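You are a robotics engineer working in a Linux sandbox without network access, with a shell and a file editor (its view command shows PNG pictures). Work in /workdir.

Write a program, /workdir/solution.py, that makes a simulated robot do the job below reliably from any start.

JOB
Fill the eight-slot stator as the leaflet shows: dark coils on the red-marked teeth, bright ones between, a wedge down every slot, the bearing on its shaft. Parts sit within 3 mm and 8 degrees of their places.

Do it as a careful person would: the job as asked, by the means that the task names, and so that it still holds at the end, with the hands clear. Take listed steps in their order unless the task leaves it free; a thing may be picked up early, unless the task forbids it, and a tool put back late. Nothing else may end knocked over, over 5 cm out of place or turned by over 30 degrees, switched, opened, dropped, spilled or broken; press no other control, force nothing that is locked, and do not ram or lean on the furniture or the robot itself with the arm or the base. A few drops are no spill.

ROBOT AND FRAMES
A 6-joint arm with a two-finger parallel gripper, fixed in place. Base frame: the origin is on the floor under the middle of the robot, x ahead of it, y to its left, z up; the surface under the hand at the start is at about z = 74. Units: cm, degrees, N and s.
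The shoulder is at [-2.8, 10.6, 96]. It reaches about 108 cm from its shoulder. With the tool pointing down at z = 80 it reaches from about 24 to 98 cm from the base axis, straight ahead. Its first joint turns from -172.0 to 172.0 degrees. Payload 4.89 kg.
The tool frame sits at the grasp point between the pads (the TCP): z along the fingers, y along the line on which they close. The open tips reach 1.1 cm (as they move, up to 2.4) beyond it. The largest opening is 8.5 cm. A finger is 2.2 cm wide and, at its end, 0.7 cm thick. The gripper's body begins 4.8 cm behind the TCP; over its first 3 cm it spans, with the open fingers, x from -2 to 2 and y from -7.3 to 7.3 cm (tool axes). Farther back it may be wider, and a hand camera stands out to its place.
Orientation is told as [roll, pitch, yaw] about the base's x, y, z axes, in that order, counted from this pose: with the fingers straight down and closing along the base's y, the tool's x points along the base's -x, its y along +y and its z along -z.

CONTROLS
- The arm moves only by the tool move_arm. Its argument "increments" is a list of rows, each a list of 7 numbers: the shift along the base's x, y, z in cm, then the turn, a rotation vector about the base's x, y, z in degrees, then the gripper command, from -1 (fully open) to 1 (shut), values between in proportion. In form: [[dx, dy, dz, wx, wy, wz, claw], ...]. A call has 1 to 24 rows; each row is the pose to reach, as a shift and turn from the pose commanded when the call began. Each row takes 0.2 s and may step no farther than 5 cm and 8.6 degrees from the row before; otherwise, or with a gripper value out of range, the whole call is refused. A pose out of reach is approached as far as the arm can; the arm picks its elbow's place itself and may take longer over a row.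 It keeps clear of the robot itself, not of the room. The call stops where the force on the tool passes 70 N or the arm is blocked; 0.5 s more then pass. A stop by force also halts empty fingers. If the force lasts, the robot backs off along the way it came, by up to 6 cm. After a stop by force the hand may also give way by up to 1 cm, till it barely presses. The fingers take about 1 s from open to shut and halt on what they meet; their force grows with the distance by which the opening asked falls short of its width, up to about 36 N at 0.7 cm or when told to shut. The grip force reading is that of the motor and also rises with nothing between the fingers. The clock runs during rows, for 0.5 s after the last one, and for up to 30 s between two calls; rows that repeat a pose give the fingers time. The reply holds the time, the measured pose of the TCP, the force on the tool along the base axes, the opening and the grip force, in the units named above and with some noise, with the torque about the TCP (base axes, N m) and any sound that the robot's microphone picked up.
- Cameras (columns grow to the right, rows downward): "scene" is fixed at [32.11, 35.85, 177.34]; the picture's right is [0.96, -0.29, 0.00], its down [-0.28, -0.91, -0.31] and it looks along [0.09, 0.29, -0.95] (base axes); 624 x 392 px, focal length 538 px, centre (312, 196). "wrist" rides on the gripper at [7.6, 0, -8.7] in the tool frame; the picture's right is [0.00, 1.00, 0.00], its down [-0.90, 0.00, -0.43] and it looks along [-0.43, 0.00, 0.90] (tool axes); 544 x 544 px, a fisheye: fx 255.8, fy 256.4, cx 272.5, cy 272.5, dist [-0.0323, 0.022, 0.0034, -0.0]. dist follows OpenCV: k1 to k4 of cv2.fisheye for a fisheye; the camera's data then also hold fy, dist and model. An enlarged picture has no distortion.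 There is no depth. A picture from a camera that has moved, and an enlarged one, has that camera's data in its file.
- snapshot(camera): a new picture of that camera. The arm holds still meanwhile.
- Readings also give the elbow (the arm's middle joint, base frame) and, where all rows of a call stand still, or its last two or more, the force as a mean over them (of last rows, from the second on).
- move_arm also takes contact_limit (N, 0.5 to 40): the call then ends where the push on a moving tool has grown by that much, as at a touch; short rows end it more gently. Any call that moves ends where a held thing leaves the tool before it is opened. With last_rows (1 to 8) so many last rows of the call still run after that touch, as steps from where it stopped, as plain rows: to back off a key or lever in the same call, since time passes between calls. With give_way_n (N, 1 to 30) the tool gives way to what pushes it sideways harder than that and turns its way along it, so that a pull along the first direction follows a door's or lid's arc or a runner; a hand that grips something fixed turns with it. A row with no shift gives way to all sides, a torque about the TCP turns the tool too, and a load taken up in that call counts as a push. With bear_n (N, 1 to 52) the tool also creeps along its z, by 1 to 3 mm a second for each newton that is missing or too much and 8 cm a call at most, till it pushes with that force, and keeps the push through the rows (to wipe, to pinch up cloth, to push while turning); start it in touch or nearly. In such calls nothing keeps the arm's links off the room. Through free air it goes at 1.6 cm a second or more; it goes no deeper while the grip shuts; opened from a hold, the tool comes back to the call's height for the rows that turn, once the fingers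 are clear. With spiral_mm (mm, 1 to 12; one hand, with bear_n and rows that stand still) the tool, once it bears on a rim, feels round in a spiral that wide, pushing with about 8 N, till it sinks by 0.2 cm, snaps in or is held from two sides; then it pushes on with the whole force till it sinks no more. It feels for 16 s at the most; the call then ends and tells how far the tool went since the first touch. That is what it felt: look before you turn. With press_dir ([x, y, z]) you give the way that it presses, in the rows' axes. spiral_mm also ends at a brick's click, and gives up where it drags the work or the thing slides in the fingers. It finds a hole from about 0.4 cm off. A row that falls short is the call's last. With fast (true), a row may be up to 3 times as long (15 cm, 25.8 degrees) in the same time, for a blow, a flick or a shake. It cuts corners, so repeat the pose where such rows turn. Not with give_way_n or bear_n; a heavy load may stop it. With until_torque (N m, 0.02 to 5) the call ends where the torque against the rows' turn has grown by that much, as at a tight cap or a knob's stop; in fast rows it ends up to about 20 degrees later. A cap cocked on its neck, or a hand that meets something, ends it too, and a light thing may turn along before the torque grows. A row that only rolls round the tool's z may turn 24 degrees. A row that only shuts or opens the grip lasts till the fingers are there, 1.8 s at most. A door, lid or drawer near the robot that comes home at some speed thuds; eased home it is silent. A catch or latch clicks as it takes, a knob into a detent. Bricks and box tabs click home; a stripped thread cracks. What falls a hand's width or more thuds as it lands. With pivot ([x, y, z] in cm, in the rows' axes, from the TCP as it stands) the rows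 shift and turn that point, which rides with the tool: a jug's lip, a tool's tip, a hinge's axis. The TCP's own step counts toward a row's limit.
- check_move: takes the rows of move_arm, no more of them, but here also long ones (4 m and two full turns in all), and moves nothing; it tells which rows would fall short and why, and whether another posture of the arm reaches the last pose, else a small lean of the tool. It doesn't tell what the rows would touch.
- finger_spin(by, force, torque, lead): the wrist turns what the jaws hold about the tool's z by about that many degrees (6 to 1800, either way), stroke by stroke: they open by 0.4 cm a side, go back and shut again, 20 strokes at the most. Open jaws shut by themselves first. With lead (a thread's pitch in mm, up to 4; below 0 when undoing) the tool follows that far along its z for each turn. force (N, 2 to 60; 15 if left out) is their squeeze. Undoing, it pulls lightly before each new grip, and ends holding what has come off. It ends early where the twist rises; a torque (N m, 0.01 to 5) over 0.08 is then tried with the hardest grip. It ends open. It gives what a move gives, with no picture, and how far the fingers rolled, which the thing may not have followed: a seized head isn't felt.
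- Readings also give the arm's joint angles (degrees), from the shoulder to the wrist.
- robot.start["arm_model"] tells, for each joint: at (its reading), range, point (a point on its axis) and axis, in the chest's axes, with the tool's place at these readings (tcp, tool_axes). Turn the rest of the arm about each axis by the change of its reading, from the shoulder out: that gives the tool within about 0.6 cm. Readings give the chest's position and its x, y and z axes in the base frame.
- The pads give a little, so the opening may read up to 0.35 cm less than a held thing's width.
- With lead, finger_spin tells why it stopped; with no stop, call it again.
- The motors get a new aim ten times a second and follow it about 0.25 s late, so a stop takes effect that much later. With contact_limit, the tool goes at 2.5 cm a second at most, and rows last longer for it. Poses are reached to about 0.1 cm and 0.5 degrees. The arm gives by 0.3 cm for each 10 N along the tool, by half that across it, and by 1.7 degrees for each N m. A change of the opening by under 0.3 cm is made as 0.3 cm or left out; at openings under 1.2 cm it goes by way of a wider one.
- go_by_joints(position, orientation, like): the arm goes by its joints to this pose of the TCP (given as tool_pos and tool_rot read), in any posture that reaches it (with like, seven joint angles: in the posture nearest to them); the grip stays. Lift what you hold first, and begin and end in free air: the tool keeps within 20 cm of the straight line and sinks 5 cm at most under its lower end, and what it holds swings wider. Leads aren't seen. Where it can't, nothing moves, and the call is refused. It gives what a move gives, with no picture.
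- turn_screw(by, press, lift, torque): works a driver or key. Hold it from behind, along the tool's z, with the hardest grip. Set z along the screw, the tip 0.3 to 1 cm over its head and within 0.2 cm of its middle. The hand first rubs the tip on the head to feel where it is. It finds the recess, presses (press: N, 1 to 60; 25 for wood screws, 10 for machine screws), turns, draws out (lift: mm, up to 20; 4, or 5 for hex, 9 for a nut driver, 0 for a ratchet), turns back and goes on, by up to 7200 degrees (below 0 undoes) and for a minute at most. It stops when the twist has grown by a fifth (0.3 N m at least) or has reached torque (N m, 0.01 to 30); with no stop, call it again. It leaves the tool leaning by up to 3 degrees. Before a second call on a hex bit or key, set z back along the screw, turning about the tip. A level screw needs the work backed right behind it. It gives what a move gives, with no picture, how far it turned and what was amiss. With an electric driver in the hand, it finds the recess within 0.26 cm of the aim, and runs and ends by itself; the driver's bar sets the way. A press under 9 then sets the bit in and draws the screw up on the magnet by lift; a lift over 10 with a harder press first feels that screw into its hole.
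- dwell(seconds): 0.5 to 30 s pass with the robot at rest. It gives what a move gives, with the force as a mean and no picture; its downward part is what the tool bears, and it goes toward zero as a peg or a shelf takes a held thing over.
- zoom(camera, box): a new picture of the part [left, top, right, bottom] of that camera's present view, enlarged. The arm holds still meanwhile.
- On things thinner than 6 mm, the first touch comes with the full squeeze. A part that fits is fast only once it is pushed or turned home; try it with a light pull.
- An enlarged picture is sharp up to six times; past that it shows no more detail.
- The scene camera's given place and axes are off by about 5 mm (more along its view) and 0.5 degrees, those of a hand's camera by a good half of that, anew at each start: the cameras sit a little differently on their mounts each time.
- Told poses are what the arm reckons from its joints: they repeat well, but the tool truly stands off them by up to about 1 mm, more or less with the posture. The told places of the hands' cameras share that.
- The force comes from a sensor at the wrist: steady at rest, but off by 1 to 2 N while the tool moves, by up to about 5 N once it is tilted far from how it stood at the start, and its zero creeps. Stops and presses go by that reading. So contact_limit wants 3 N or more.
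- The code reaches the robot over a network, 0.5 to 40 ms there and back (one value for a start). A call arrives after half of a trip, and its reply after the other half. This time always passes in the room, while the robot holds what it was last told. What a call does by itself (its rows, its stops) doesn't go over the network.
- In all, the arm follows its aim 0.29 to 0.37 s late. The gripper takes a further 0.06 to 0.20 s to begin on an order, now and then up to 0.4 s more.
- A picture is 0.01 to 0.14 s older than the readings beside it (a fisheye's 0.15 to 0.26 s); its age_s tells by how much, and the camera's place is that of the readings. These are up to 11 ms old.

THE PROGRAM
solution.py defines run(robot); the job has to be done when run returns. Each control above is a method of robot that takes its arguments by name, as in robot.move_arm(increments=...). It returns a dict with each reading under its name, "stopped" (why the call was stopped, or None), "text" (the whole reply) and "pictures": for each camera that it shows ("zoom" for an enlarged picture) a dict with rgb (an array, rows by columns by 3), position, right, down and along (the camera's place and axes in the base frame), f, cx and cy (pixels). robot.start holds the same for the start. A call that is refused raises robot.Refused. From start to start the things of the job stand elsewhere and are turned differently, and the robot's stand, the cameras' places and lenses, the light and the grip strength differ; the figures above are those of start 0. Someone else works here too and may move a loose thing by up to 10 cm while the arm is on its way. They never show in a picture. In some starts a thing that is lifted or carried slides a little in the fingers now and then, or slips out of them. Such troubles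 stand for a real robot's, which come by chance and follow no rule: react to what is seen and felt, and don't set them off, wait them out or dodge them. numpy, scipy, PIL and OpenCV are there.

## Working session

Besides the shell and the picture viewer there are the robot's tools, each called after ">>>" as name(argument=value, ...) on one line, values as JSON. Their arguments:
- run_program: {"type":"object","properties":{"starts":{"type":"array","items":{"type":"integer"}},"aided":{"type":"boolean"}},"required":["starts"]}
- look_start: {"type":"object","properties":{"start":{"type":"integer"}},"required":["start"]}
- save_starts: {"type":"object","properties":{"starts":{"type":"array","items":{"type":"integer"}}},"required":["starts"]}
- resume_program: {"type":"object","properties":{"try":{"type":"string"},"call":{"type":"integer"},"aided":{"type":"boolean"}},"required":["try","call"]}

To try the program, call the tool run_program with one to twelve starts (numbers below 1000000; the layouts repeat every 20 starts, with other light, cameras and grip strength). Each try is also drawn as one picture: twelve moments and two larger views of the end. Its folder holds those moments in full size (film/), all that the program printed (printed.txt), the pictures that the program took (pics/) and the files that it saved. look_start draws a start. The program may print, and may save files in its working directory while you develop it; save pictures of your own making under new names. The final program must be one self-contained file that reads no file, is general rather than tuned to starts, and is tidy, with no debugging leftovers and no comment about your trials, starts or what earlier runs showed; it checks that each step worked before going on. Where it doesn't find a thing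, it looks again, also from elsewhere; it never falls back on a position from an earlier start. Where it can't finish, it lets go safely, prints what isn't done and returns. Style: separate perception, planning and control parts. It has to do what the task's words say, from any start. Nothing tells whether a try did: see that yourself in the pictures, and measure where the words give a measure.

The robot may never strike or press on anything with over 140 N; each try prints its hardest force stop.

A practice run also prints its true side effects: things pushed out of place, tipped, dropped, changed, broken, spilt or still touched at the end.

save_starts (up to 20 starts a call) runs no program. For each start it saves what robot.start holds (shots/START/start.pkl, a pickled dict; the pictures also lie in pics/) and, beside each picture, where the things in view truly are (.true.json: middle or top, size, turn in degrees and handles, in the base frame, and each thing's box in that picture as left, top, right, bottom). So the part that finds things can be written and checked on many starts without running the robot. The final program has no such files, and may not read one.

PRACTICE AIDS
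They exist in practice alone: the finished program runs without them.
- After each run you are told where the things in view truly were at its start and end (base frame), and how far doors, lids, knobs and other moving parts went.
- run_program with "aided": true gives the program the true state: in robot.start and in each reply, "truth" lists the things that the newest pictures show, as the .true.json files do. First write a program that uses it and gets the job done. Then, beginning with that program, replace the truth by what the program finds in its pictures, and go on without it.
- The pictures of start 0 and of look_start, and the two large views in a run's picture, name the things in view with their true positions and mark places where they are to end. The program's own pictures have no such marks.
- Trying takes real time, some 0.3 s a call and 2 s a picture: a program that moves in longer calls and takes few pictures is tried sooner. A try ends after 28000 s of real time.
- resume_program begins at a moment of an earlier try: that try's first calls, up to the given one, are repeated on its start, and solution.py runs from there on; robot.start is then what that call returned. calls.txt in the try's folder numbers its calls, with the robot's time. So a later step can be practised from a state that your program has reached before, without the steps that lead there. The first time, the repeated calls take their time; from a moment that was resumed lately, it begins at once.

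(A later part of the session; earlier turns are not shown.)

```bash
cd /workdir; cat src/e_planning.py
```

```text
# ======================================================================================
# Planning: reach and free room
# ======================================================================================

class Arm:
    """The arm's kinematics, from the model that the robot gives."""

    MARGIN = 12.0       # degrees kept from each joint's limits

    def __init__(self, start):
        model = start['arm_model']
        chest = frame(*start['chest position'])
        chest[:3, :3] = np.transpose(start['chest axes'])
        limits = np.array(model['range'])
        used = limits[:, 1] > limits[:, 0]
        self.points = apply(chest, model['point'])[used]
        self.axes = unit(np.array(model['axis']) @ chest[:3, :3].T)[used]
        self.home = np.array(model['at'])[used]
        self.low, self.high = (limits[used] + (self.MARGIN, -self.MARGIN)).T
        self.tool = frame(*start['tool_pos'], *start['tool_rot'])
        self.base = self.points[0]

    def forward(self, joints):
        """The hand's pose, and the joints' places and axes."""
        turns = Rotation.from_rotvec(self.axes * (joints - self.home)[:, None], degrees=True)
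        chain, axes, points = np.eye(4), [], []
        for turn, axis, point in zip(turns.as_matrix(), self.axes, self.points):
            axes.append(chain[:3, :3] @ axis)
            points.append(apply(chain, point))
            link = np.eye(4)
            link[:3, :3], link[:3, 3] = turn, point - turn @ point
            chain = chain @ link
        return chain @ self.tool, np.array(points), np.array(axes)

    def bearing_of(self, pose):
        return heading(place(pose) - self.base)

    def guess(self, pose):
        """Rough joint angles for a hand that points down."""
        joints = self.home.copy()
        swing = wrap(self.bearing_of(pose) - self.bearing_of(self.tool))
        joints[0] += swing
        joints[-1] = wrap(joints[-1] + swing - heading(pose[:, 1]) + heading(self.tool[:, 1]))
        return joints

    def solve(self, pose):
        """The joint angles for a pose in the arm's present posture, or None."""
        joints = self.guess(pose)
        for _ in range(18):
            now, points, axes = self.forward(joints)
            error = np.r_[place(pose) - place(now), untwist(pose @ inverse(now))[3:]]
            if np.abs(error).max() < 0.05:
                return np.r_[joints[:-1], wrap(joints[-1])]
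            slope = np.c_[np.radians(np.cross(axes, place(now) - points)), axes].T
            change = np.linalg.solve(slope.T @ slope + 1e-4 * np.eye(6), slope.T @ error)
            joints += change / max(1.0, np.abs(change).max() / 20)
        return None

    def links(self, pose):
        """Points along the forearm and the wrist for a pose, or None if it is out of reach."""
        joints = self.solve(pose)
        if joints is None or (joints < self.low).any() or (joints > self.high).any():
            return None
        _, _, elbow, first, second, _ = self.forward(joints)[1]
        return np.vstack([np.linspace(elbow, first, 5), second])

    def turn_between(self, start, goal):
        """The turn about the vertical that leads to `goal` within the wrist's range."""
        first, last = (self.guess(pose) if joints is None else joints
                       for pose, joints in ((p, self.solve(p)) for p in (start, goal)))
        change = last - first
        return change[0] - change[-1]


def tip_length(gap):
    """How far the finger tips reach beyond the TCP; they swing on links 5.6 cm long."""
    return np.sqrt(5.6 ** 2 - (gap / 2 - 0.66) ** 2) - 3.2


def tip_corners(gap):
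    return np.array(mirrored([(PAD_HALF_WIDTH, gap / 2, -tip_length(gap))]))


@functools.lru_cache(maxsize=None)
def hand_outline(gap):
    """Points on the fingers, the gripper, the wrist and the hand camera."""
    inner, tip, links = gap / 2, -tip_length(gap), 6.2 + gap / 8
    profile = np.array([(tip, PAD_HALF_WIDTH, inner, inner + 0.7),
                        (tip + 1.0, PAD_HALF_WIDTH, inner, inner + 0.7),
                        (tip + 1.1, PAD_HALF_WIDTH, inner, inner + 1.35),
                        (1.0, 1.4, inner, inner + 1.8), (3.0, 1.8, inner, inner + 2.6),
                        (4.8, 2.0, 0.0, links), (7.7, 2.0, 0.0, links), (7.8, 3.8, 0.0, links),
                        (12.0, 4.0, 0.0, 4.0), (18.0, 5.0, 0.0, 5.0), (28.0, 6.5, 0.0, 6.5)])
    points = []
    for z in np.r_[tip + np.arange(0, 3.4, 0.55), np.arange(2.2, 9, 1.4), np.arange(10, 29, 3)]:
        wide, near, far = (np.interp(z, profile[:, 0], profile[:, k]) for k in (1, 2, 3))
        points += [(x, y, z) for x in (0.25 * wide, wide) for y in np.linspace(near, far, 3)]
    camera = itertools.product((-10.0, -7.6, -5.0), (-2.5, 0.0, 2.5), (8.0, 10.0, 12.0))
    return np.vstack([mirrored(points), list(camera)])


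# A box whose upright edges are rounded by `radius`, which adds to its width.
Box = namedtuple('Box', 'pose half radius')


def distance_to(box, points):
    beyond = np.maximum(np.abs(apply(inverse(box.pose), points)) - box.half, 0)
    level = np.maximum(np.linalg.norm(beyond[:, :2], axis=1) - box.radius, 0)
    return np.hypot(level, beyond[:, 2]).min()


class Room:
    """What the hand has to keep clear of."""

    SUNK = 0.45     # the tops of things on which parts lie count as this much lower

    def __init__(self, stator, bench):
        self.bench, self.table = bench, bench[2, 3]
        self.walls = [Box(bench @ frame(BACK_WALL + 50), (50, 200, 200), 0.0),
                      Box(bench @ frame(0, -RIGHT_WALL - 50), (200, 50, 200), 0.0),
                      Box(bench @ frame(-72, -RIGHT_WALL, 23), (50, WINDOW_SILL, 2), 0.0),
                      Box(bench @ frame(0, KIT_HALF_WIDTH + 50), (50, 50, 6), 0.0)]
        self.leaflet, self.trays, self.parts, self.seated = [], [], [], []
        self.touched, self.barred = [], []
        self.set_stator(stator)

    def set_stator(self, stator):
        foot = stator @ frame(z=-STATOR_HEIGHT)
        self.stator, self.middle = stator, place(foot)
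        core = (TOOTH_HEIGHT - self.SUNK) / 2
        self.work = [Box(stator @ frame(z=core - TOOTH_HEIGHT), (0, 0, core), TOOTH_TIP + 0.1),
                     Box(stator, (0, 0, SHAFT_TOP), 0.8), Box(foot, (3.3, 3.3, 7.0), 0.0),
                     Box(foot, (6.0, 6.0, TRAY_FLOOR - self.SUNK), 0.0)]

    def add_leaflet(self, foot, half_width):
        depth = 12.0
        pose = foot @ frame(pitch=LEAFLET_LEAN) @ frame(depth, 0, LEAFLET_HEIGHT / 2)
        self.leaflet = [Box(pose, (depth, half_width, LEAFLET_HEIGHT / 2), 0.0)]

    def add_tray(self, parts):
        """The tray that holds these parts upright."""
        points = np.float32([place(part.pose)[:2] for part in parts
                             if abs(foot_of(part)[2] - self.table - TRAY_FLOOR) < 0.5])
        if len(points) >= 4:
            centre, size, yaw = cv2.minAreaRect(points)
            half = (*(np.array(size) / 2 + 3.0), TRAY_TOP - self.SUNK)
            self.trays.append(Box(frame(*centre, self.table, yaw=yaw), half, 0.0))

    def add_touch(self, hand, gap):
        """Remembers that something stands under the finger tips."""
        self.touched += [Box(hand @ frame(0, side * (gap / 2 + 0.35), -tip_length(gap) - 1.0),
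                             (0.6, 0.1, 1.0), 0.0) for side in (-1, 1)]

    def may_hold(self, part):
        """Whether a part can really be where it seems to be."""
        return (foot_of(part)[2] > self.table - 0.8
                and all(distance_to(box, [place(part.pose)]) > 0.3 for box in self.leaflet))

    def hides(self, part, eye):
        """Whether the stator stands between a camera and a part."""
        sight = place(part.pose) + np.outer(np.arange(0, 20, 0.5), unit(eye - place(part.pose)))
        return distance_to(self.work[0]._replace(radius=LINER_END), sight) == 0

    def admits_links(self, points):
        return all(distance_to(box, points) > LINK_RADIUS
                   for box in self.walls + self.leaflet + self.work)

    def is_barred(self, hand):
        """Whether the arm was stopped on its way to a pose much like this one."""
        return any((np.array(separation(hand, pose)) < (6, 20)).all() for pose in self.barred)

    def clearance(self, hand, gap, load=(), at_work=False):
        outline = hand_outline(round(gap, 1))
        points = apply(hand, np.vstack([outline, np.reshape(load, (-1, 3))]))
        boxes = self.walls + self.leaflet + self.trays + self.touched + self.work[3 * at_work:]
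        boxes += [Box(part.pose, np.maximum(part.kind.half - 0.15, 0), 0.0)
                  for part in self.parts + ([] if at_work else self.seated)]
        spare = np.where(outline[:, 2] < 0, self.SUNK, -0.5)
        heights = points[:len(outline), 2] - self.table + spare
        return min(heights.min(), *(distance_to(box, points) for box in boxes))


# ======================================================================================
# Planning: seats, grasps and routes
# ======================================================================================

# A part goes to its seat against the direction `way`; `mouth` cm out it may first touch, and
# `wait` leads from the seat to where it is held up for a last look. `outward` is radial.
Seat = namedtuple('Seat', 'name kind pose way mouth wait outward')
# A grip closes from `gap` to `width` along one axis of the part, which then sits at `hold`.
Grip = namedtuple('Grip', 'pose axis gap width hold')
Plan = namedtuple('Plan', 'grip hold seat alike')

SPARE = 1.0         # how much wider than a part the fingers open
LEANS = (0, -8, 8, -16, 16, -24, 24, -30, 30, -38, 38, -46, 46, -54, 54)


def seats_of(stator):
    seats = []
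    for index in range(8):
        tooth = stator @ frame(yaw=45 * index)
        home = tooth @ frame(HUB_RADIUS + COIL_HALF[0], 0, -TOOTH_HEIGHT / 2)
        way = tooth[:3, 0]
        seats.append(Seat(f'tooth {index + 1}', BRIGHT_COIL if index % 2 else DARK_COIL, home,
                          way, TOOTH_TIP - HUB_RADIUS, 3.8 * way + 3.0 * UP, way))
        slot = tooth @ frame(yaw=22.5)
        home = slot @ frame(GROOVE_RADIUS, 0, WEDGE_HEAD - WEDGE_HALF[2], yaw=90)
        seats.append(Seat(f'slot {index + 1}', WEDGE, home, UP, 3.0, 4.8 * UP, slot[:3, 0]))
    home = stator @ frame(z=SHAFT_SHOULDER + BEARING_HALF[2])
    return seats + [Seat('the shaft', BEARING, home, UP, SHAFT_TOP - SHAFT_SHOULDER, 5.8 * UP, 0 * UP)]


def table_seat(kind, pose):
    return Seat(None, kind, pose, UP, 0.0, 3.0 * UP, 0 * UP)


def hand_around(point, closing, lean, depth, width):
    """The hand's pose with `point` amid its pads, `depth` cm over their lowest corner."""
    pose = frame(*point)
    ahead = unit(np.cross(closing, UP))
    pose[:3, :3] = np.column_stack([ahead, closing, np.cross(ahead, closing)])
    slope, side = max(np.tan(np.radians(abs(lean))), 1e-6), 1 if lean >= 0 else -1
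    chord = depth * slope, max(-depth / slope,
                               depth * slope - 2 * PAD_HALF_WIDTH / np.cos(np.radians(lean)))
    return (pose @ frame(-side * np.mean(chord), 0, -depth, pitch=lean)
            @ frame(-side * PAD_HALF_WIDTH, 0, tip_length(width)))


def grips_on(part, aside=0.0, skew=0.0, spare=SPARE):
    """The ways to grip a part: closing along one of its level axes and leaning about that.

    In a tight spot the pads may be `aside` of the middle, by that share of the way to the
    part's end, and `skew` degrees off square, so that shutting turns the part.
    """
    kind, pose = part.kind, part.pose
    height = half_height(kind, pose)
    if kind is BEARING:
        ways = [(1, (pose @ frame(yaw=yaw))[:3, 1]) for yaw in range(0, 360, 15)]
    else:
        ways = [(axis, side * pose[:3, axis]) for axis in range(3) for side in (-1, 1)]
    flattest = min(abs(closing[2]) for _, closing in ways)
    for axis, closing in ways:
        if abs(closing[2]) > flattest + 0.2:
            continue
        if kind is WEDGE and axis == 1:
            upward = unit(UP - closing[2] * closing)
            point, depth = place(pose) + (height - 0.75) / upward[2] * upward, 0.75
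        elif kind is WEDGE:
            point, depth = apply(pose, (0, 0, 0 if axis == 2 else 1.15)), 0.45
        else:
            point, depth = place(pose) + 0.8 * (height > 2) * UP, 1.2
        above_foot = point[2] - foot_of(part)[2] - abs(closing[2]) * kind.half[axis]
        depth = max(0.1, min(depth, above_foot - min(0.2, 0.2 * height)))
        width, ahead = 2 * kind.half[axis], unit(np.cross(closing, UP))
        point = point + aside * (np.abs(ahead @ pose[:3, :3]) * kind.half).max() * ahead
        turn = frame(*point, yaw=skew) @ frame(*-point)
        slant = np.radians(abs(skew))
        gap = width / np.cos(slant) + 2 * PAD_HALF_WIDTH * np.tan(slant) + spare
        for lean in LEANS:
            hand = hand_around(point, closing, lean, depth, width)
            yield Grip(turn @ hand, axis, gap, width, inverse(hand) @ pose)


def all_grips_on(part):
    """The plain grips, then ever more awkward ones."""
    for skew in (0, 14, -14, 28, -28)[:1 if part.kind is BEARING else None]:
        for aside in (0, 0.35, -0.35, 0.7, -0.7)[:3 if part.kind is BEARING else None]:
            yield from grips_on(part, aside, skew, 0.7 * SPARE)


def approach_to(grasp):
    """The poses from which the hand goes down to a grasp, and through which it leaves."""
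    above = shifted(grasp, 1.5 * UP)
    return above @ frame(z=4.0), above


def hand_at_seat(plan):
    return plan.seat.pose @ plan.alike @ inverse(plan.hold)


def load_of(plan):
    """The corners of the held part in the hand's frame."""
    return apply(plan.hold, plan.seat.kind.half * list(itertools.product((-1, 1), repeat=3)))


def entry_depth(plan):
    """How far short of home the fingers can lead a part, and how far is enough to let go."""
    seat = plan.seat
    if seat.kind is BEARING:
        return -0.5, 3.0
    tips = apply(hand_at_seat(plan), tip_corners(plan.grip.width)) - place(seat.pose)
    if seat.kind is WEDGE:
        return max(1.5 - tips[:, 2].min(), 0.6), 1.8
    return np.clip(0.35 - (tips @ seat.way).min(), 1.3, 1.6), 1.8


def seat_admits(plan):
    """Whether the fingers, gripping so, find room at the seat."""
    seat, grip, hand = plan.seat, plan.grip, hand_at_seat(plan)
    lean, outward = tilt(hand), hand[:3, 2] @ seat.outward
    if seat.name is None:
        return lean < 48 and abs(hand[2, 1]) < 0.2
    if seat.kind is WEDGE and grip.axis == 0:
        return lean < 62 and outward > -0.1
    return (grip.axis == 1 and lean < (17 if seat.way[2] else 31) and outward > -0.3
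            and entry_depth(plan)[0] < 1.62)


def entry_offsets(seat):
    """Where to try a part in turn, as outward, across and up, if it misses its opening."""
    if seat.kind is BEARING:
        return [0 * UP] * 2 + [0.15 * frame(yaw=yaw)[:3, 0] for yaw in range(0, 360, 60)]
    if seat.kind is WEDGE:
        return [(size, 0, 0) for size in (0, 0.08, -0.08, 0.16, -0.16)] + [(0, 0.3, 0), (0, -0.3, 0)]
    return [(0, 0, size) for size in (0, 0.12, -0.12, 0.25, -0.25)] + [(0, 0.12, 0), (0, -0.12, 0)]


class Planner:
    def __init__(self, arm, room, camera):
        self.arm, self.room, self.camera = arm, room, camera

    def reaches(self, pose):
        links = self.arm.links(pose)
        return links is not None and self.room.admits_links(links)

    def free(self, pose, gap, margin, **options):
        return (self.room.clearance(pose, gap, **options) > margin
                and not self.room.is_barred(pose) and self.reaches(pose))

    def drawn_in(self, pose):
        """The pose, drawn towards the base or off the wall as far as it takes to reach it."""
        ways = unit((self.arm.base - place(pose)) * (1, 1, 0)), self.room.bench[:3, 1]
        nearer = (shifted(pose, way * pull) for pull in range(0, 24, 2) for way in ways)
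        return next((near for near in nearer if self.reaches(near)), pose)

    def calibration_pose(self, attitude):
        """A hand pose that shows the stator from above, with the given roll, pitch and turn."""
        roll, pitch, turn = attitude
        stator = self.room.stator
        pose = frame(*place(stator), roll, pitch, self.arm.bearing_of(stator) + turn)
        return self.drawn_in(pose @ frame(*((-1.7, 0, 19.5) - self.camera)))

    def vantage(self, eye, yaw, gap):
        """A free pose that puts the hand camera at `eye` or over it, near the given yaw."""
        poses = [frame(*(eye + rise * UP), yaw=yaw + turn) @ frame(*-self.camera)
                 for turn in (0, 60, -60, 120, -120, 180) for rise in (0, 3, 6, 9)]
        fallback = shifted(poses[0], 18 * UP)
        return next((p for p in poses if self.free(p, gap, 2.0)), self.drawn_in(fallback))

    def crossing(self, start, goal, height, turn, skirt):
        """Poses across at a height; with `skirt` they go round the stator rather than over it."""
        unturned = frame(yaw=-turn) @ goal
        first, last = (place(pose) - self.room.middle for pose in (start, goal))
        radii = np.linalg.norm(first[:2]), np.linalg.norm(last[:2])
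        sweep = wrap(heading(last) - heading(first))
        poses = []
        for share in np.linspace(0, 1, 9):
            pose = frame(yaw=share * turn) @ blend(start, unturned, share)
            offset = (1 - share) * first + share * last
            if skirt and min(radii) > 3 and 0 < share < 1:
                radius = max(9.5, np.linalg.norm(offset[:2]))
                offset = radius * frame(yaw=heading(first) + share * sweep)[:3, 0]
            pose[:3, 3] = *(self.room.middle + offset)[:2], height
            poses.append(self.drawn_in(pose))
        return poses

    def route(self, start, goal, gap, load=(), rise=0.0):
        """The lowest free way to a pose for the hand and what it holds, or one `rise` higher."""
        def clear(poses, margin):
            return all(self.room.clearance(pose, gap, load) > margin
                       for a, b in zip(poses, poses[1:]) for pose in between(a, b, 2.0, 15.0))

        turn = self.arm.turn_between(start, goal)
        short = separation(start, goal)[0] < 15 and abs(turn) < 45 and not rise
        if short and clear([start, goal], 1.5):
            return [goal]
        lowest = max(start[2, 3], goal[2, 3], self.room.table + 12) + rise
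        for height in np.arange(lowest, max(lowest + 1, self.room.table + 30), 3):
            poses = self.crossing(start, goal, height, turn, len(load) > 0)
            if clear(poses, 0.6 if len(load) else 1.5):
                break
        return poses + [goal]

    def options(self, grip, hold, seats):
        """The ways to bring a part, held so, to one of the seats, each with its cost."""
        wrist = self.arm.guess(grip.pose)[-1]
        facing = abs(wrap(heading(grip.pose[:, 0]) - self.arm.bearing_of(grip.pose)))
        for rank, seat in enumerate(seats):
            for plan in filter(seat_admits, (Plan(grip, hold, seat, a) for a in seat.kind.alike)):
                hand = hand_at_seat(plan)
                yield (10 * (tilt(grip.pose) + tilt(hand)) + facing + 60 * rank
                       + 0.5 * abs(self.arm.guess(hand)[-1] - wrist) + 400 * (grip.axis != 1)
                       + 500 * (hand[:3, 2] @ seat.outward < -0.05)), plan

    def to_seats(self, grips, seats):
        """The plainest way to take a part by one of the grips to one of the seats, or None."""
        options = [option for grip in grips for option in self.options(grip, grip.hold, seats)]
        takes = {}
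        for _, plan in sorted(options, key=lambda option: option[0]):
            if id(plan.grip) not in takes:
                takes[id(plan.grip)] = self.can_take(plan.grip)
            if takes[id(plan.grip)] and self.can_bring(plan):
                return plan
        return None

    def to_table(self, plan):
        """A way to put the held part down on the table, upright if that can be done."""
        kind = plan.seat.kind
        for stance in kind.rests:
            options = self.options(plan.grip, plan.hold, self.table_seats(kind, stance))
            for _, found in sorted(options, key=lambda option: option[0]):
                if self.can_bring(found):
                    return found
        return None

    def can_take(self, grip):
        ready, above = approach_to(grip.pose)
        poses = grip.pose, above, blend(above, ready, 0.5), ready
        return (all(self.free(pose, grip.gap, 0.3) for pose in poses)
                and all(self.room.clearance(shifted(ready, rise * UP), grip.gap) > 0.3
                        for rise in (2, 4, 6, 9)))

    def can_bring(self, plan):
        hand = hand_at_seat(plan)
        on_stator = plan.seat.name is not None
        return all(self.free(pose, plan.grip.width + SPARE, 1.0 if on_stator else 0.3,
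                             at_work=on_stator) for pose in (hand, shifted(hand, plan.seat.wait)))

    def pushing_pose(self, seat, near):
        """The upright hand's pose, turned like `near`, when it has pushed a part home."""
        if seat.kind is BEARING:
            to_tips, width = -0.4 * UP, 2 * BEARING_HALF[1]
        elif seat.kind is WEDGE:
            to_tips, width = WEDGE_HALF[2] * UP, 0.0
        else:
            to_tips = (COIL_HALF[0] + PAD_HALF_WIDTH) * seat.way + (TOOTH_HEIGHT / 2 + 0.3) * UP
            width = 0.0
        tcp = place(seat.pose) + to_tips + tip_length(width) * UP
        poses = [frame(*tcp, yaw=heading(seat.pose[:, 0]) + yaw) for yaw in (0, 180)]
        return min(poses, key=lambda pose: (not self.reaches(pose), separation(near, pose)[1]))

    def table_seats(self, kind, stance=None):
        """Places on the free table on the robot's side of the stator; upright if no stance."""
        def room_at(spot):
            return min([11.0] + [level_distance(place(p.pose), spot) for p in self.room.parts])

        stance = stance or kind.rests[0]
        attitude = attitude_of(stance)
        toward = heading(self.arm.base - self.room.middle)
        spot = max((apply(frame(*self.room.middle, yaw=toward + turn), (radius, 0, 0))
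                    for radius in (17, 25) for turn in (0, 15, -15, 30, -30)), key=room_at)
        middle = spot + half_height(kind, attitude) * UP
        return [table_seat(kind, frame(*middle, yaw=toward + yaw) @ attitude)
                for yaw in range(0, stance.period, 30)]

    def onward(self, part, seats):
        """A plan that brings a part to a seat or, failing that, stands it on the table."""
        grips = list(grips_on(part))
        plan = self.to_seats(grips, seats)
        if plan is None and part.kind is not BEARING:
            plan = self.to_seats(grips, self.table_seats(part.kind))
        return plan

    def next_move(self, part, seats):
        """A plan that gets a part on, if need be by first laying it where there is room."""
        plan = self.onward(part, seats)
        if plan is not None:
            return plan
        grips = list(itertools.islice(filter(self.can_take, all_grips_on(part)), 12))
        handy = [seat for stance in part.kind.rests if grips
                 for seat in self.table_seats(part.kind, stance)
                 if self.onward(Part(part.kind, seat.pose, 1.0), seats)]
        return self.to_seats(grips, handy)

    def hindrance(self, part):
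        """The part that takes away most of the grips on this one, or None."""
        others = self.room.parts
        near = sorted((p for p in others if apart(p, [part]) and not apart(p, [part], 12.0)),
                      key=lambda other: level_distance(place(other.pose), place(part.pose)))
        self.room.parts = []
        grips = list(itertools.islice(filter(self.can_take, all_grips_on(part)), 40))
        worst, fewest = None, len(grips)
        for other in near:
            self.room.parts = [other]
            left = sum(self.can_take(grip) for grip in grips)
            if left < fewest:
                worst, fewest = other, left
        self.room.parts = others
        return worst
```

```bash
cd /workdir; cat src/f_control.py src/z_dev.py hook_drop.py rep2.py lg.py
```

```text
# ======================================================================================
# Control
# ======================================================================================

class Slipped(Exception):
    """The part has left the fingers."""


class Hand:
    """Moves the gripper to absolute poses and keeps its latest readings."""

    FAST, SLOW = 4.5, 0.7       # cm a row
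    TURN = 8.0                  # degrees a row
    ROWS = 21
    SIDE_STIFFNESS = 70.0       # N a cm

    def __init__(self, robot):
        self.robot = robot
        self.read(robot.start)
        self.aim = self.pose
        self.opening = self.gap
        self.held_width = None

    def read(self, reply):
        self.pose = frame(*reply['tool_pos'], *reply['tool_rot'])
        self.force = np.array(reply.get('mean force', reply['contact_force']))
        self.gap = reply['finger_gap']

    def row(self, pose):
        shift, turn = place(pose) - place(self.aim), untwist(pose @ inverse(self.aim))[3:]
        claw = np.clip(1 - 2 * self.opening / MAX_GAP, -1, 1)
        return [float(value) for value in (*shift, *turn, claw)]

    def move(self, *poses, step=FAST, rest=0, **limits):
        """Goes through the poses; False if something stopped it."""
        path = [self.aim]
        for pose in poses:
            path += between(path[-1], pose, step, self.TURN)
        for first in range(1, len(path), self.ROWS):
            batch = path[first:first + self.ROWS]
            if first + self.ROWS >= len(path):
                batch += batch[-1:] * rest
            reply = self.robot.move_arm(increments=[self.row(pose) for pose in batch], **limits)
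            self.read(reply)
            stopped = reply['stopped'] or ('short' if 'out of reach' in reply['text'] else '')
            self.aim = self.aim_after(stopped, batch[-1])
            if self.held_width and ('left the tool' in stopped or not self.spans(self.held_width)):
                self.held_width = None
                raise Slipped
            if stopped:
                return False
        return True

    def aim_after(self, stopped, end):
        """The pose that the robot takes as commanded after a call."""
        if not stopped:
            return end
        if "row's line" not in stopped:
            return self.pose
        line = place(end) - place(self.aim)
        return blend(self.aim, end, (place(self.pose) - place(self.aim)) @ line / (line @ line))

    def shift(self, by, **options):
        return self.move(shifted(self.aim, by), **options)

    def feel(self, pose, step):
        """Goes slowly towards a pose until it touches something; how many cm were left."""
        self.move(pose, step=step, contact_limit=4.0)
        return separation(self.aim, pose)[0]

    def press(self, pose, limit, step=0.22):
        """Steps towards a pose, yielding sideways; True if it met a push of `limit` newtons."""
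        way = unit(place(pose) - place(self.aim))
        unloaded, aside = self.force, np.zeros(3)
        for stop in between(self.aim, pose, step, self.TURN):
            self.move(shifted(stop, aside))
            push = self.force - unloaded
            against = -push @ way
            side = push + against * way
            if against > limit or np.linalg.norm(side) > 12.0:
                note('press', against=against, aside=np.linalg.norm(aside), left=(place(pose) - place(self.pose)) @ way)
                return True
            if np.linalg.norm(side) > 2.0:
                aside += unit(side) * min(0.1, np.linalg.norm(side) / self.SIDE_STIFFNESS)
        note('press', against=against, aside=np.linalg.norm(aside), left=(place(pose) - place(self.pose)) @ way)
        return False

    def spans(self, width):
        return max(0.12, width - 0.55) < self.gap < width + 0.35

    def open(self, gap):
        self.opening, self.held_width = gap, None
        self.move(self.aim, rest=1)

    def grip(self, width):
        """Shuts the fingers; True if they hold something of that width."""
        self.opening = 0.0
        self.move(self.aim, rest=2)
        self.held_width = width if self.spans(width) else None
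        return self.held_width is not None


# ---------------- development footer ----------------
import pickle, time, traceback, json, glob, os
LOG = []; TAPE = []
STATE = {'calls': 0, 'reply': None, 'truth': None, 'pics': [], 'n': 0}
def pv(T): return np.r_[T[:3,3],Rotation.from_matrix(T[:3,:3]).as_euler('xyz',degrees=True)].round(2).tolist()
def plain(v):
    if isinstance(v,(tuple,list)): return [plain(x) for x in v]
    return v
def note(tag, **kw):
    kw = {k: plain(v) for k, v in kw.items()}
    r = STATE['reply'] or {}
    LOG.append(dict(tag=tag, call=STATE['calls'], pics=STATE['pics'], truth=STATE['truth'], reply={k:v for k,v in r.items() if k not in ('pictures','truth','text')}, **kw))
    STATE['pics'] = []
def packed(r):
    r = dict(r)
    if r.get('pictures'): r['pictures'] = {k: {**p, 'rgb': cv2.imencode('.png', np.ascontiguousarray(p['rgb']))[1]} for k, p in r['pictures'].items()}
    return r
def unpacked(r):
    r = dict(r)
    if r.get('pictures'): r['pictures'] = {k: {**p, 'rgb': cv2.imdecode(p['rgb'], 1)} for k, p in r['pictures'].items()}
    return r
class Spy:
    def __init__(s, robot, tape=None, upto=0):
        s._r = robot; s.tape = tape; s.upto = upto; s.Refused = robot.Refused; s.warned = False
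        s.start = unpacked(tape[0][2]) if tape else robot.start
        STATE['truth'] = s.start.get('truth'); TAPE.append(('start', None, packed(s.start)))
    def __getattr__(s, name):
        def g(**kw):
            k = STATE['calls'] + 1
            if k <= s.upto:
                n, a, r = s.tape[k]; r = unpacked(r)
                same = n == name and a.keys() == kw.keys() and all(np.shape(a[x]) == np.shape(kw[x]) and (a[x] == kw[x] if isinstance(a[x], str) else np.allclose(a[x], kw[x], atol=0.05)) for x in a)
                if not same and not s.warned: s.warned = True; print('tape differs at call', k, name, n)
            else:
                r = getattr(s._r, name)(**kw)
            STATE['calls'] = k; TAPE.append((name, kw, packed(r)))
            if r.get('truth') is not None: STATE['truth'] = r['truth']
            if r.get('pictures'): STATE['pics'].append(k)
            if 'tool_pos' in r:
                STATE['reply'] = r
                if r['stopped'] or r.get('sound') or 'leant' in r['text']: note('event', stopped=r['stopped'], text=r['text'])
            return r
        return g
_run = run
def run(robot):
    t = time.time(); tape, upto = None, 0
    if os.path.exists('/workdir/resume.json') and robot.start['time_s'] > 0:
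        c = json.load(open('/workdir/resume.json')); tape, upto = pickle.load(open(f"/workdir/runs/{c['try']}/tape.pkl", 'rb')), c['call']
    if os.path.exists('/workdir/hook.py'): exec(open('/workdir/hook.py').read(), globals())
    try: _run(Spy(robot, tape, upto))
    except Exception: print(traceback.format_exc()[-900:])
    note('end')
    pickle.dump(LOG, open('log.pkl', 'wb')); pickle.dump(TAPE, open('tape.pkl', 'wb'))
    print('real', round(time.time() - t), [(e['call'], e['tag']) for e in LOG if e['tag'] in ('gone','lost','astray') or 'leant' in e.get('text','') or e.get('slid')][:10])
# practice only: lets go of parts at random moments, and goes on after a failed recovery
import random
RNG = random.Random(); DROP = dict(left=None, share=0.55)
_grip = Hand.grip
def grip(self, width):
    ok = _grip(self, width); DROP['left'] = None
    return ok
_pick = Job.pick
def pick(self, part, plan):
    def armed(hand, width):
        ok = _grip(hand, width)
        share = 0.9 if part.kind is BEARING and DROP.get('b', 0) < 3 else DROP['share']
        plain = abs(part.pose[2, 2]) > 0.99 and (part.kind is BEARING or foot_of(part)[2] > self.room.table + 0.7)
        far = np.linalg.norm(place(hand_at_seat(plan))[:2] - place(hand.pose)[:2])
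        DROP['left'] = RNG.uniform(2, far + 20) if ok and plain and RNG.random() < share else None
        if part.kind is BEARING: DROP['b'] = DROP.get('b', 0) + 1; DROP['left'] = DROP['left'] if DROP['b'] < 4 else None
        return ok
    Hand.grip = armed
    try: return _pick(self, part, plan)
    finally: Hand.grip = grip
Job.pick = pick; Hand.grip = grip
_move = Hand.move
def move(self, *poses, step=Hand.FAST, rest=0, **limits):
    if self.held_width and DROP['left'] is not None and not limits:
        path = [self.aim]
        for pose in poses: path += between(path[-1], pose, step, self.TURN)
        for k in range(1, len(path)):
            DROP['left'] -= separation(path[k - 1], path[k])[0]
            if DROP['left'] < 0:
                DROP['left'] = None; first = max(0, k - 18)
                if first: _move(self, *path[1:first + 1], step=9)
                ahead = (path + path[-1:] * 2)[first + 1:k + 2]
                rows = [self.row(p) for p in ahead]
                for r in rows[-2:]: r[6] = float(1 - 2 * (self.held_width + 0.7) / MAX_GAP)
                self.read(self.robot.move_arm(increments=rows)); self.aim = ahead[-1]; self.held_width = None
                note('forced'); raise Slipped
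    return _move(self, *poses, step=step, rest=rest, **limits)
Hand.move = move
_fill = Job.fill
def fill(self, kind):
    try: _fill(self, kind)
    except GiveUp as e:
        note('FAILED', why=str(e)); print('FAILED', e, STATE['calls'])
        self.room.seated += self.open_seats(kind); self.room.parts = [p for p in self.room.parts if p.kind is not kind]
        self.review = lambda kinds: None
Job.fill = fill
from lg import *
def report(run,kinds='we',first=0,last=9999):
    d,L=load(run); S=[e for e in L if e['tag']=='stator'][-1]['pose']; arm=Arm(tape(run)[0][2]); o=arm.bearing_of(S)
    B=inverse(frame(*(place(S)-STATOR_HEIGHT*UP),yaw=o+(heading(S[:,0])-o+45)%90-45)); line=''; on=False
    def at(p): q=B@p; return '(%.1f %.1f %.1f up%s)'%(*place(q),''.join(str(min(9,int(abs(x)*10))) for x in q[2,:3]))
    for e in L:
        t=e['tag']
        if t=='examine': on=e['kind'][:2] in kinds and first<=e['call']<=last
        if not on: continue
        if t=='examine':
            line+=f"\n{e['call']} {e['kind'][:2]}"
            if e['found']:
                p=e['found'][0][0]; tr=[np.linalg.norm(np.array(x['centre'])-place(p)) for x in e['truth'] if x['name'].split()[-1]==e['kind'].split()[-1]]
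                line+=f"{at(p)} {e['found'][0][1]:.2f} e{min(tr+[9]):.1f}"
            else: line+=' NONE'
        elif t=='plan': line+=' NOPLAN' if not e['plan'] else f" >{(e['plan'][3] or 'tab').replace(' ','')} a{e['plan'][1]} l{tilt(e['plan'][0]):.0f}/{tilt(e['plan'][4]):.0f}"
        elif t=='grip': line+=f" g{e['reply']['finger_gap']}" if e['ok'] else f" MISS{e['left']:.1f}"
        elif t=='held' and e['slid']: line+=' slid'
        elif t=='enter': line+=f" in{e['out']:.1f}"
        elif t=='felt': line+=f" f{e['out']:.1f}"
        elif t=='down': line+=f" dn{e['left']:.1f}"
        elif t=='search': line+=f" s{len(e['hints'])}"
        elif t in('forced','lost','gone','room','astray','FAILED'): line+=f" {t.upper()}"+(str(e['call']) if t=='lost' else '')
    out=[]
    for l in line.split('\n'):
        if ' 1.00 ' in l and 'up009' in l and l.count('in')==1 and l.count(' f')==1 and 'LOST' not in l: out.append('.')
        else: out.append('\n'+l.replace(' FORCED',' F'))
    print(''.join(out))
if __name__=='__main__': report(sys.argv[1],sys.argv[2],*map(int,sys.argv[3:]))
import pickle,sys,json,glob,os
from dbg import *
def folder(run): return run if os.path.isdir(run) else 'runs/'+run
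def load(run): 
    d=folder(run); return d,pickle.load(open(d+'/log.pkl','rb'))
_t={}
def tape(d):
    d=folder(d)
    if d not in _t: _t[d]=pickle.load(open(d+'/tape.pkl','rb'))
    return _t[d]
def picture(d,n):
    p=list(tape(d)[n][2]['pictures'].values())[-1]; return {**p,'rgb':cv2.imdecode(p['rgb'],1)}
def view(d,L,n):
    v=View.of(picture(d,n)); s=tape(d)[0][2]; st=View.of(s['pictures']['wrist'])
    e=[e for e in L if e['tag']=='stator'][-1]; mount=e.get('mount',inverse(frame(*s['tool_pos'],*s['tool_rot']))@st.pose)
    v.pose=shifted(v.pose,-e.get('bias',0*UP)); v.hand=v.pose@inverse(mount); v.pose=v.pose@e['offset']; return v
def sheet(run,first,last,out='pics/a.png',size=256,cols=6):
    ims=[]
    for n,(name,a,r) in enumerate(tape(run)):
        if first<=n<=last and r.get('pictures'):
            im=cv2.resize(picture(run,n)['rgb'][...,::-1],(size,size),interpolation=cv2.INTER_AREA); cv2.putText(im,str(n),(3,16),0,0.55,(0,255,0),2); ims.append(im)
    mont(ims,out,min(cols,len(ims)))
def calls(run,first,last):
    for n,(name,a,r) in enumerate(tape(run)):
        if first<=n<=last:
            if 'tool_pos' in r and name=='move_arm': print(n,len(a['increments']),np.round(a['increments'][-1],2).tolist(),'->',r['tool_pos'],r['tool_rot'],'F',r.get('mean force',r['contact_force']),'g',r['finger_gap'],(r['stopped'] or '')[:60],r.get('sound') or '')
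            else: print(n,name)
```

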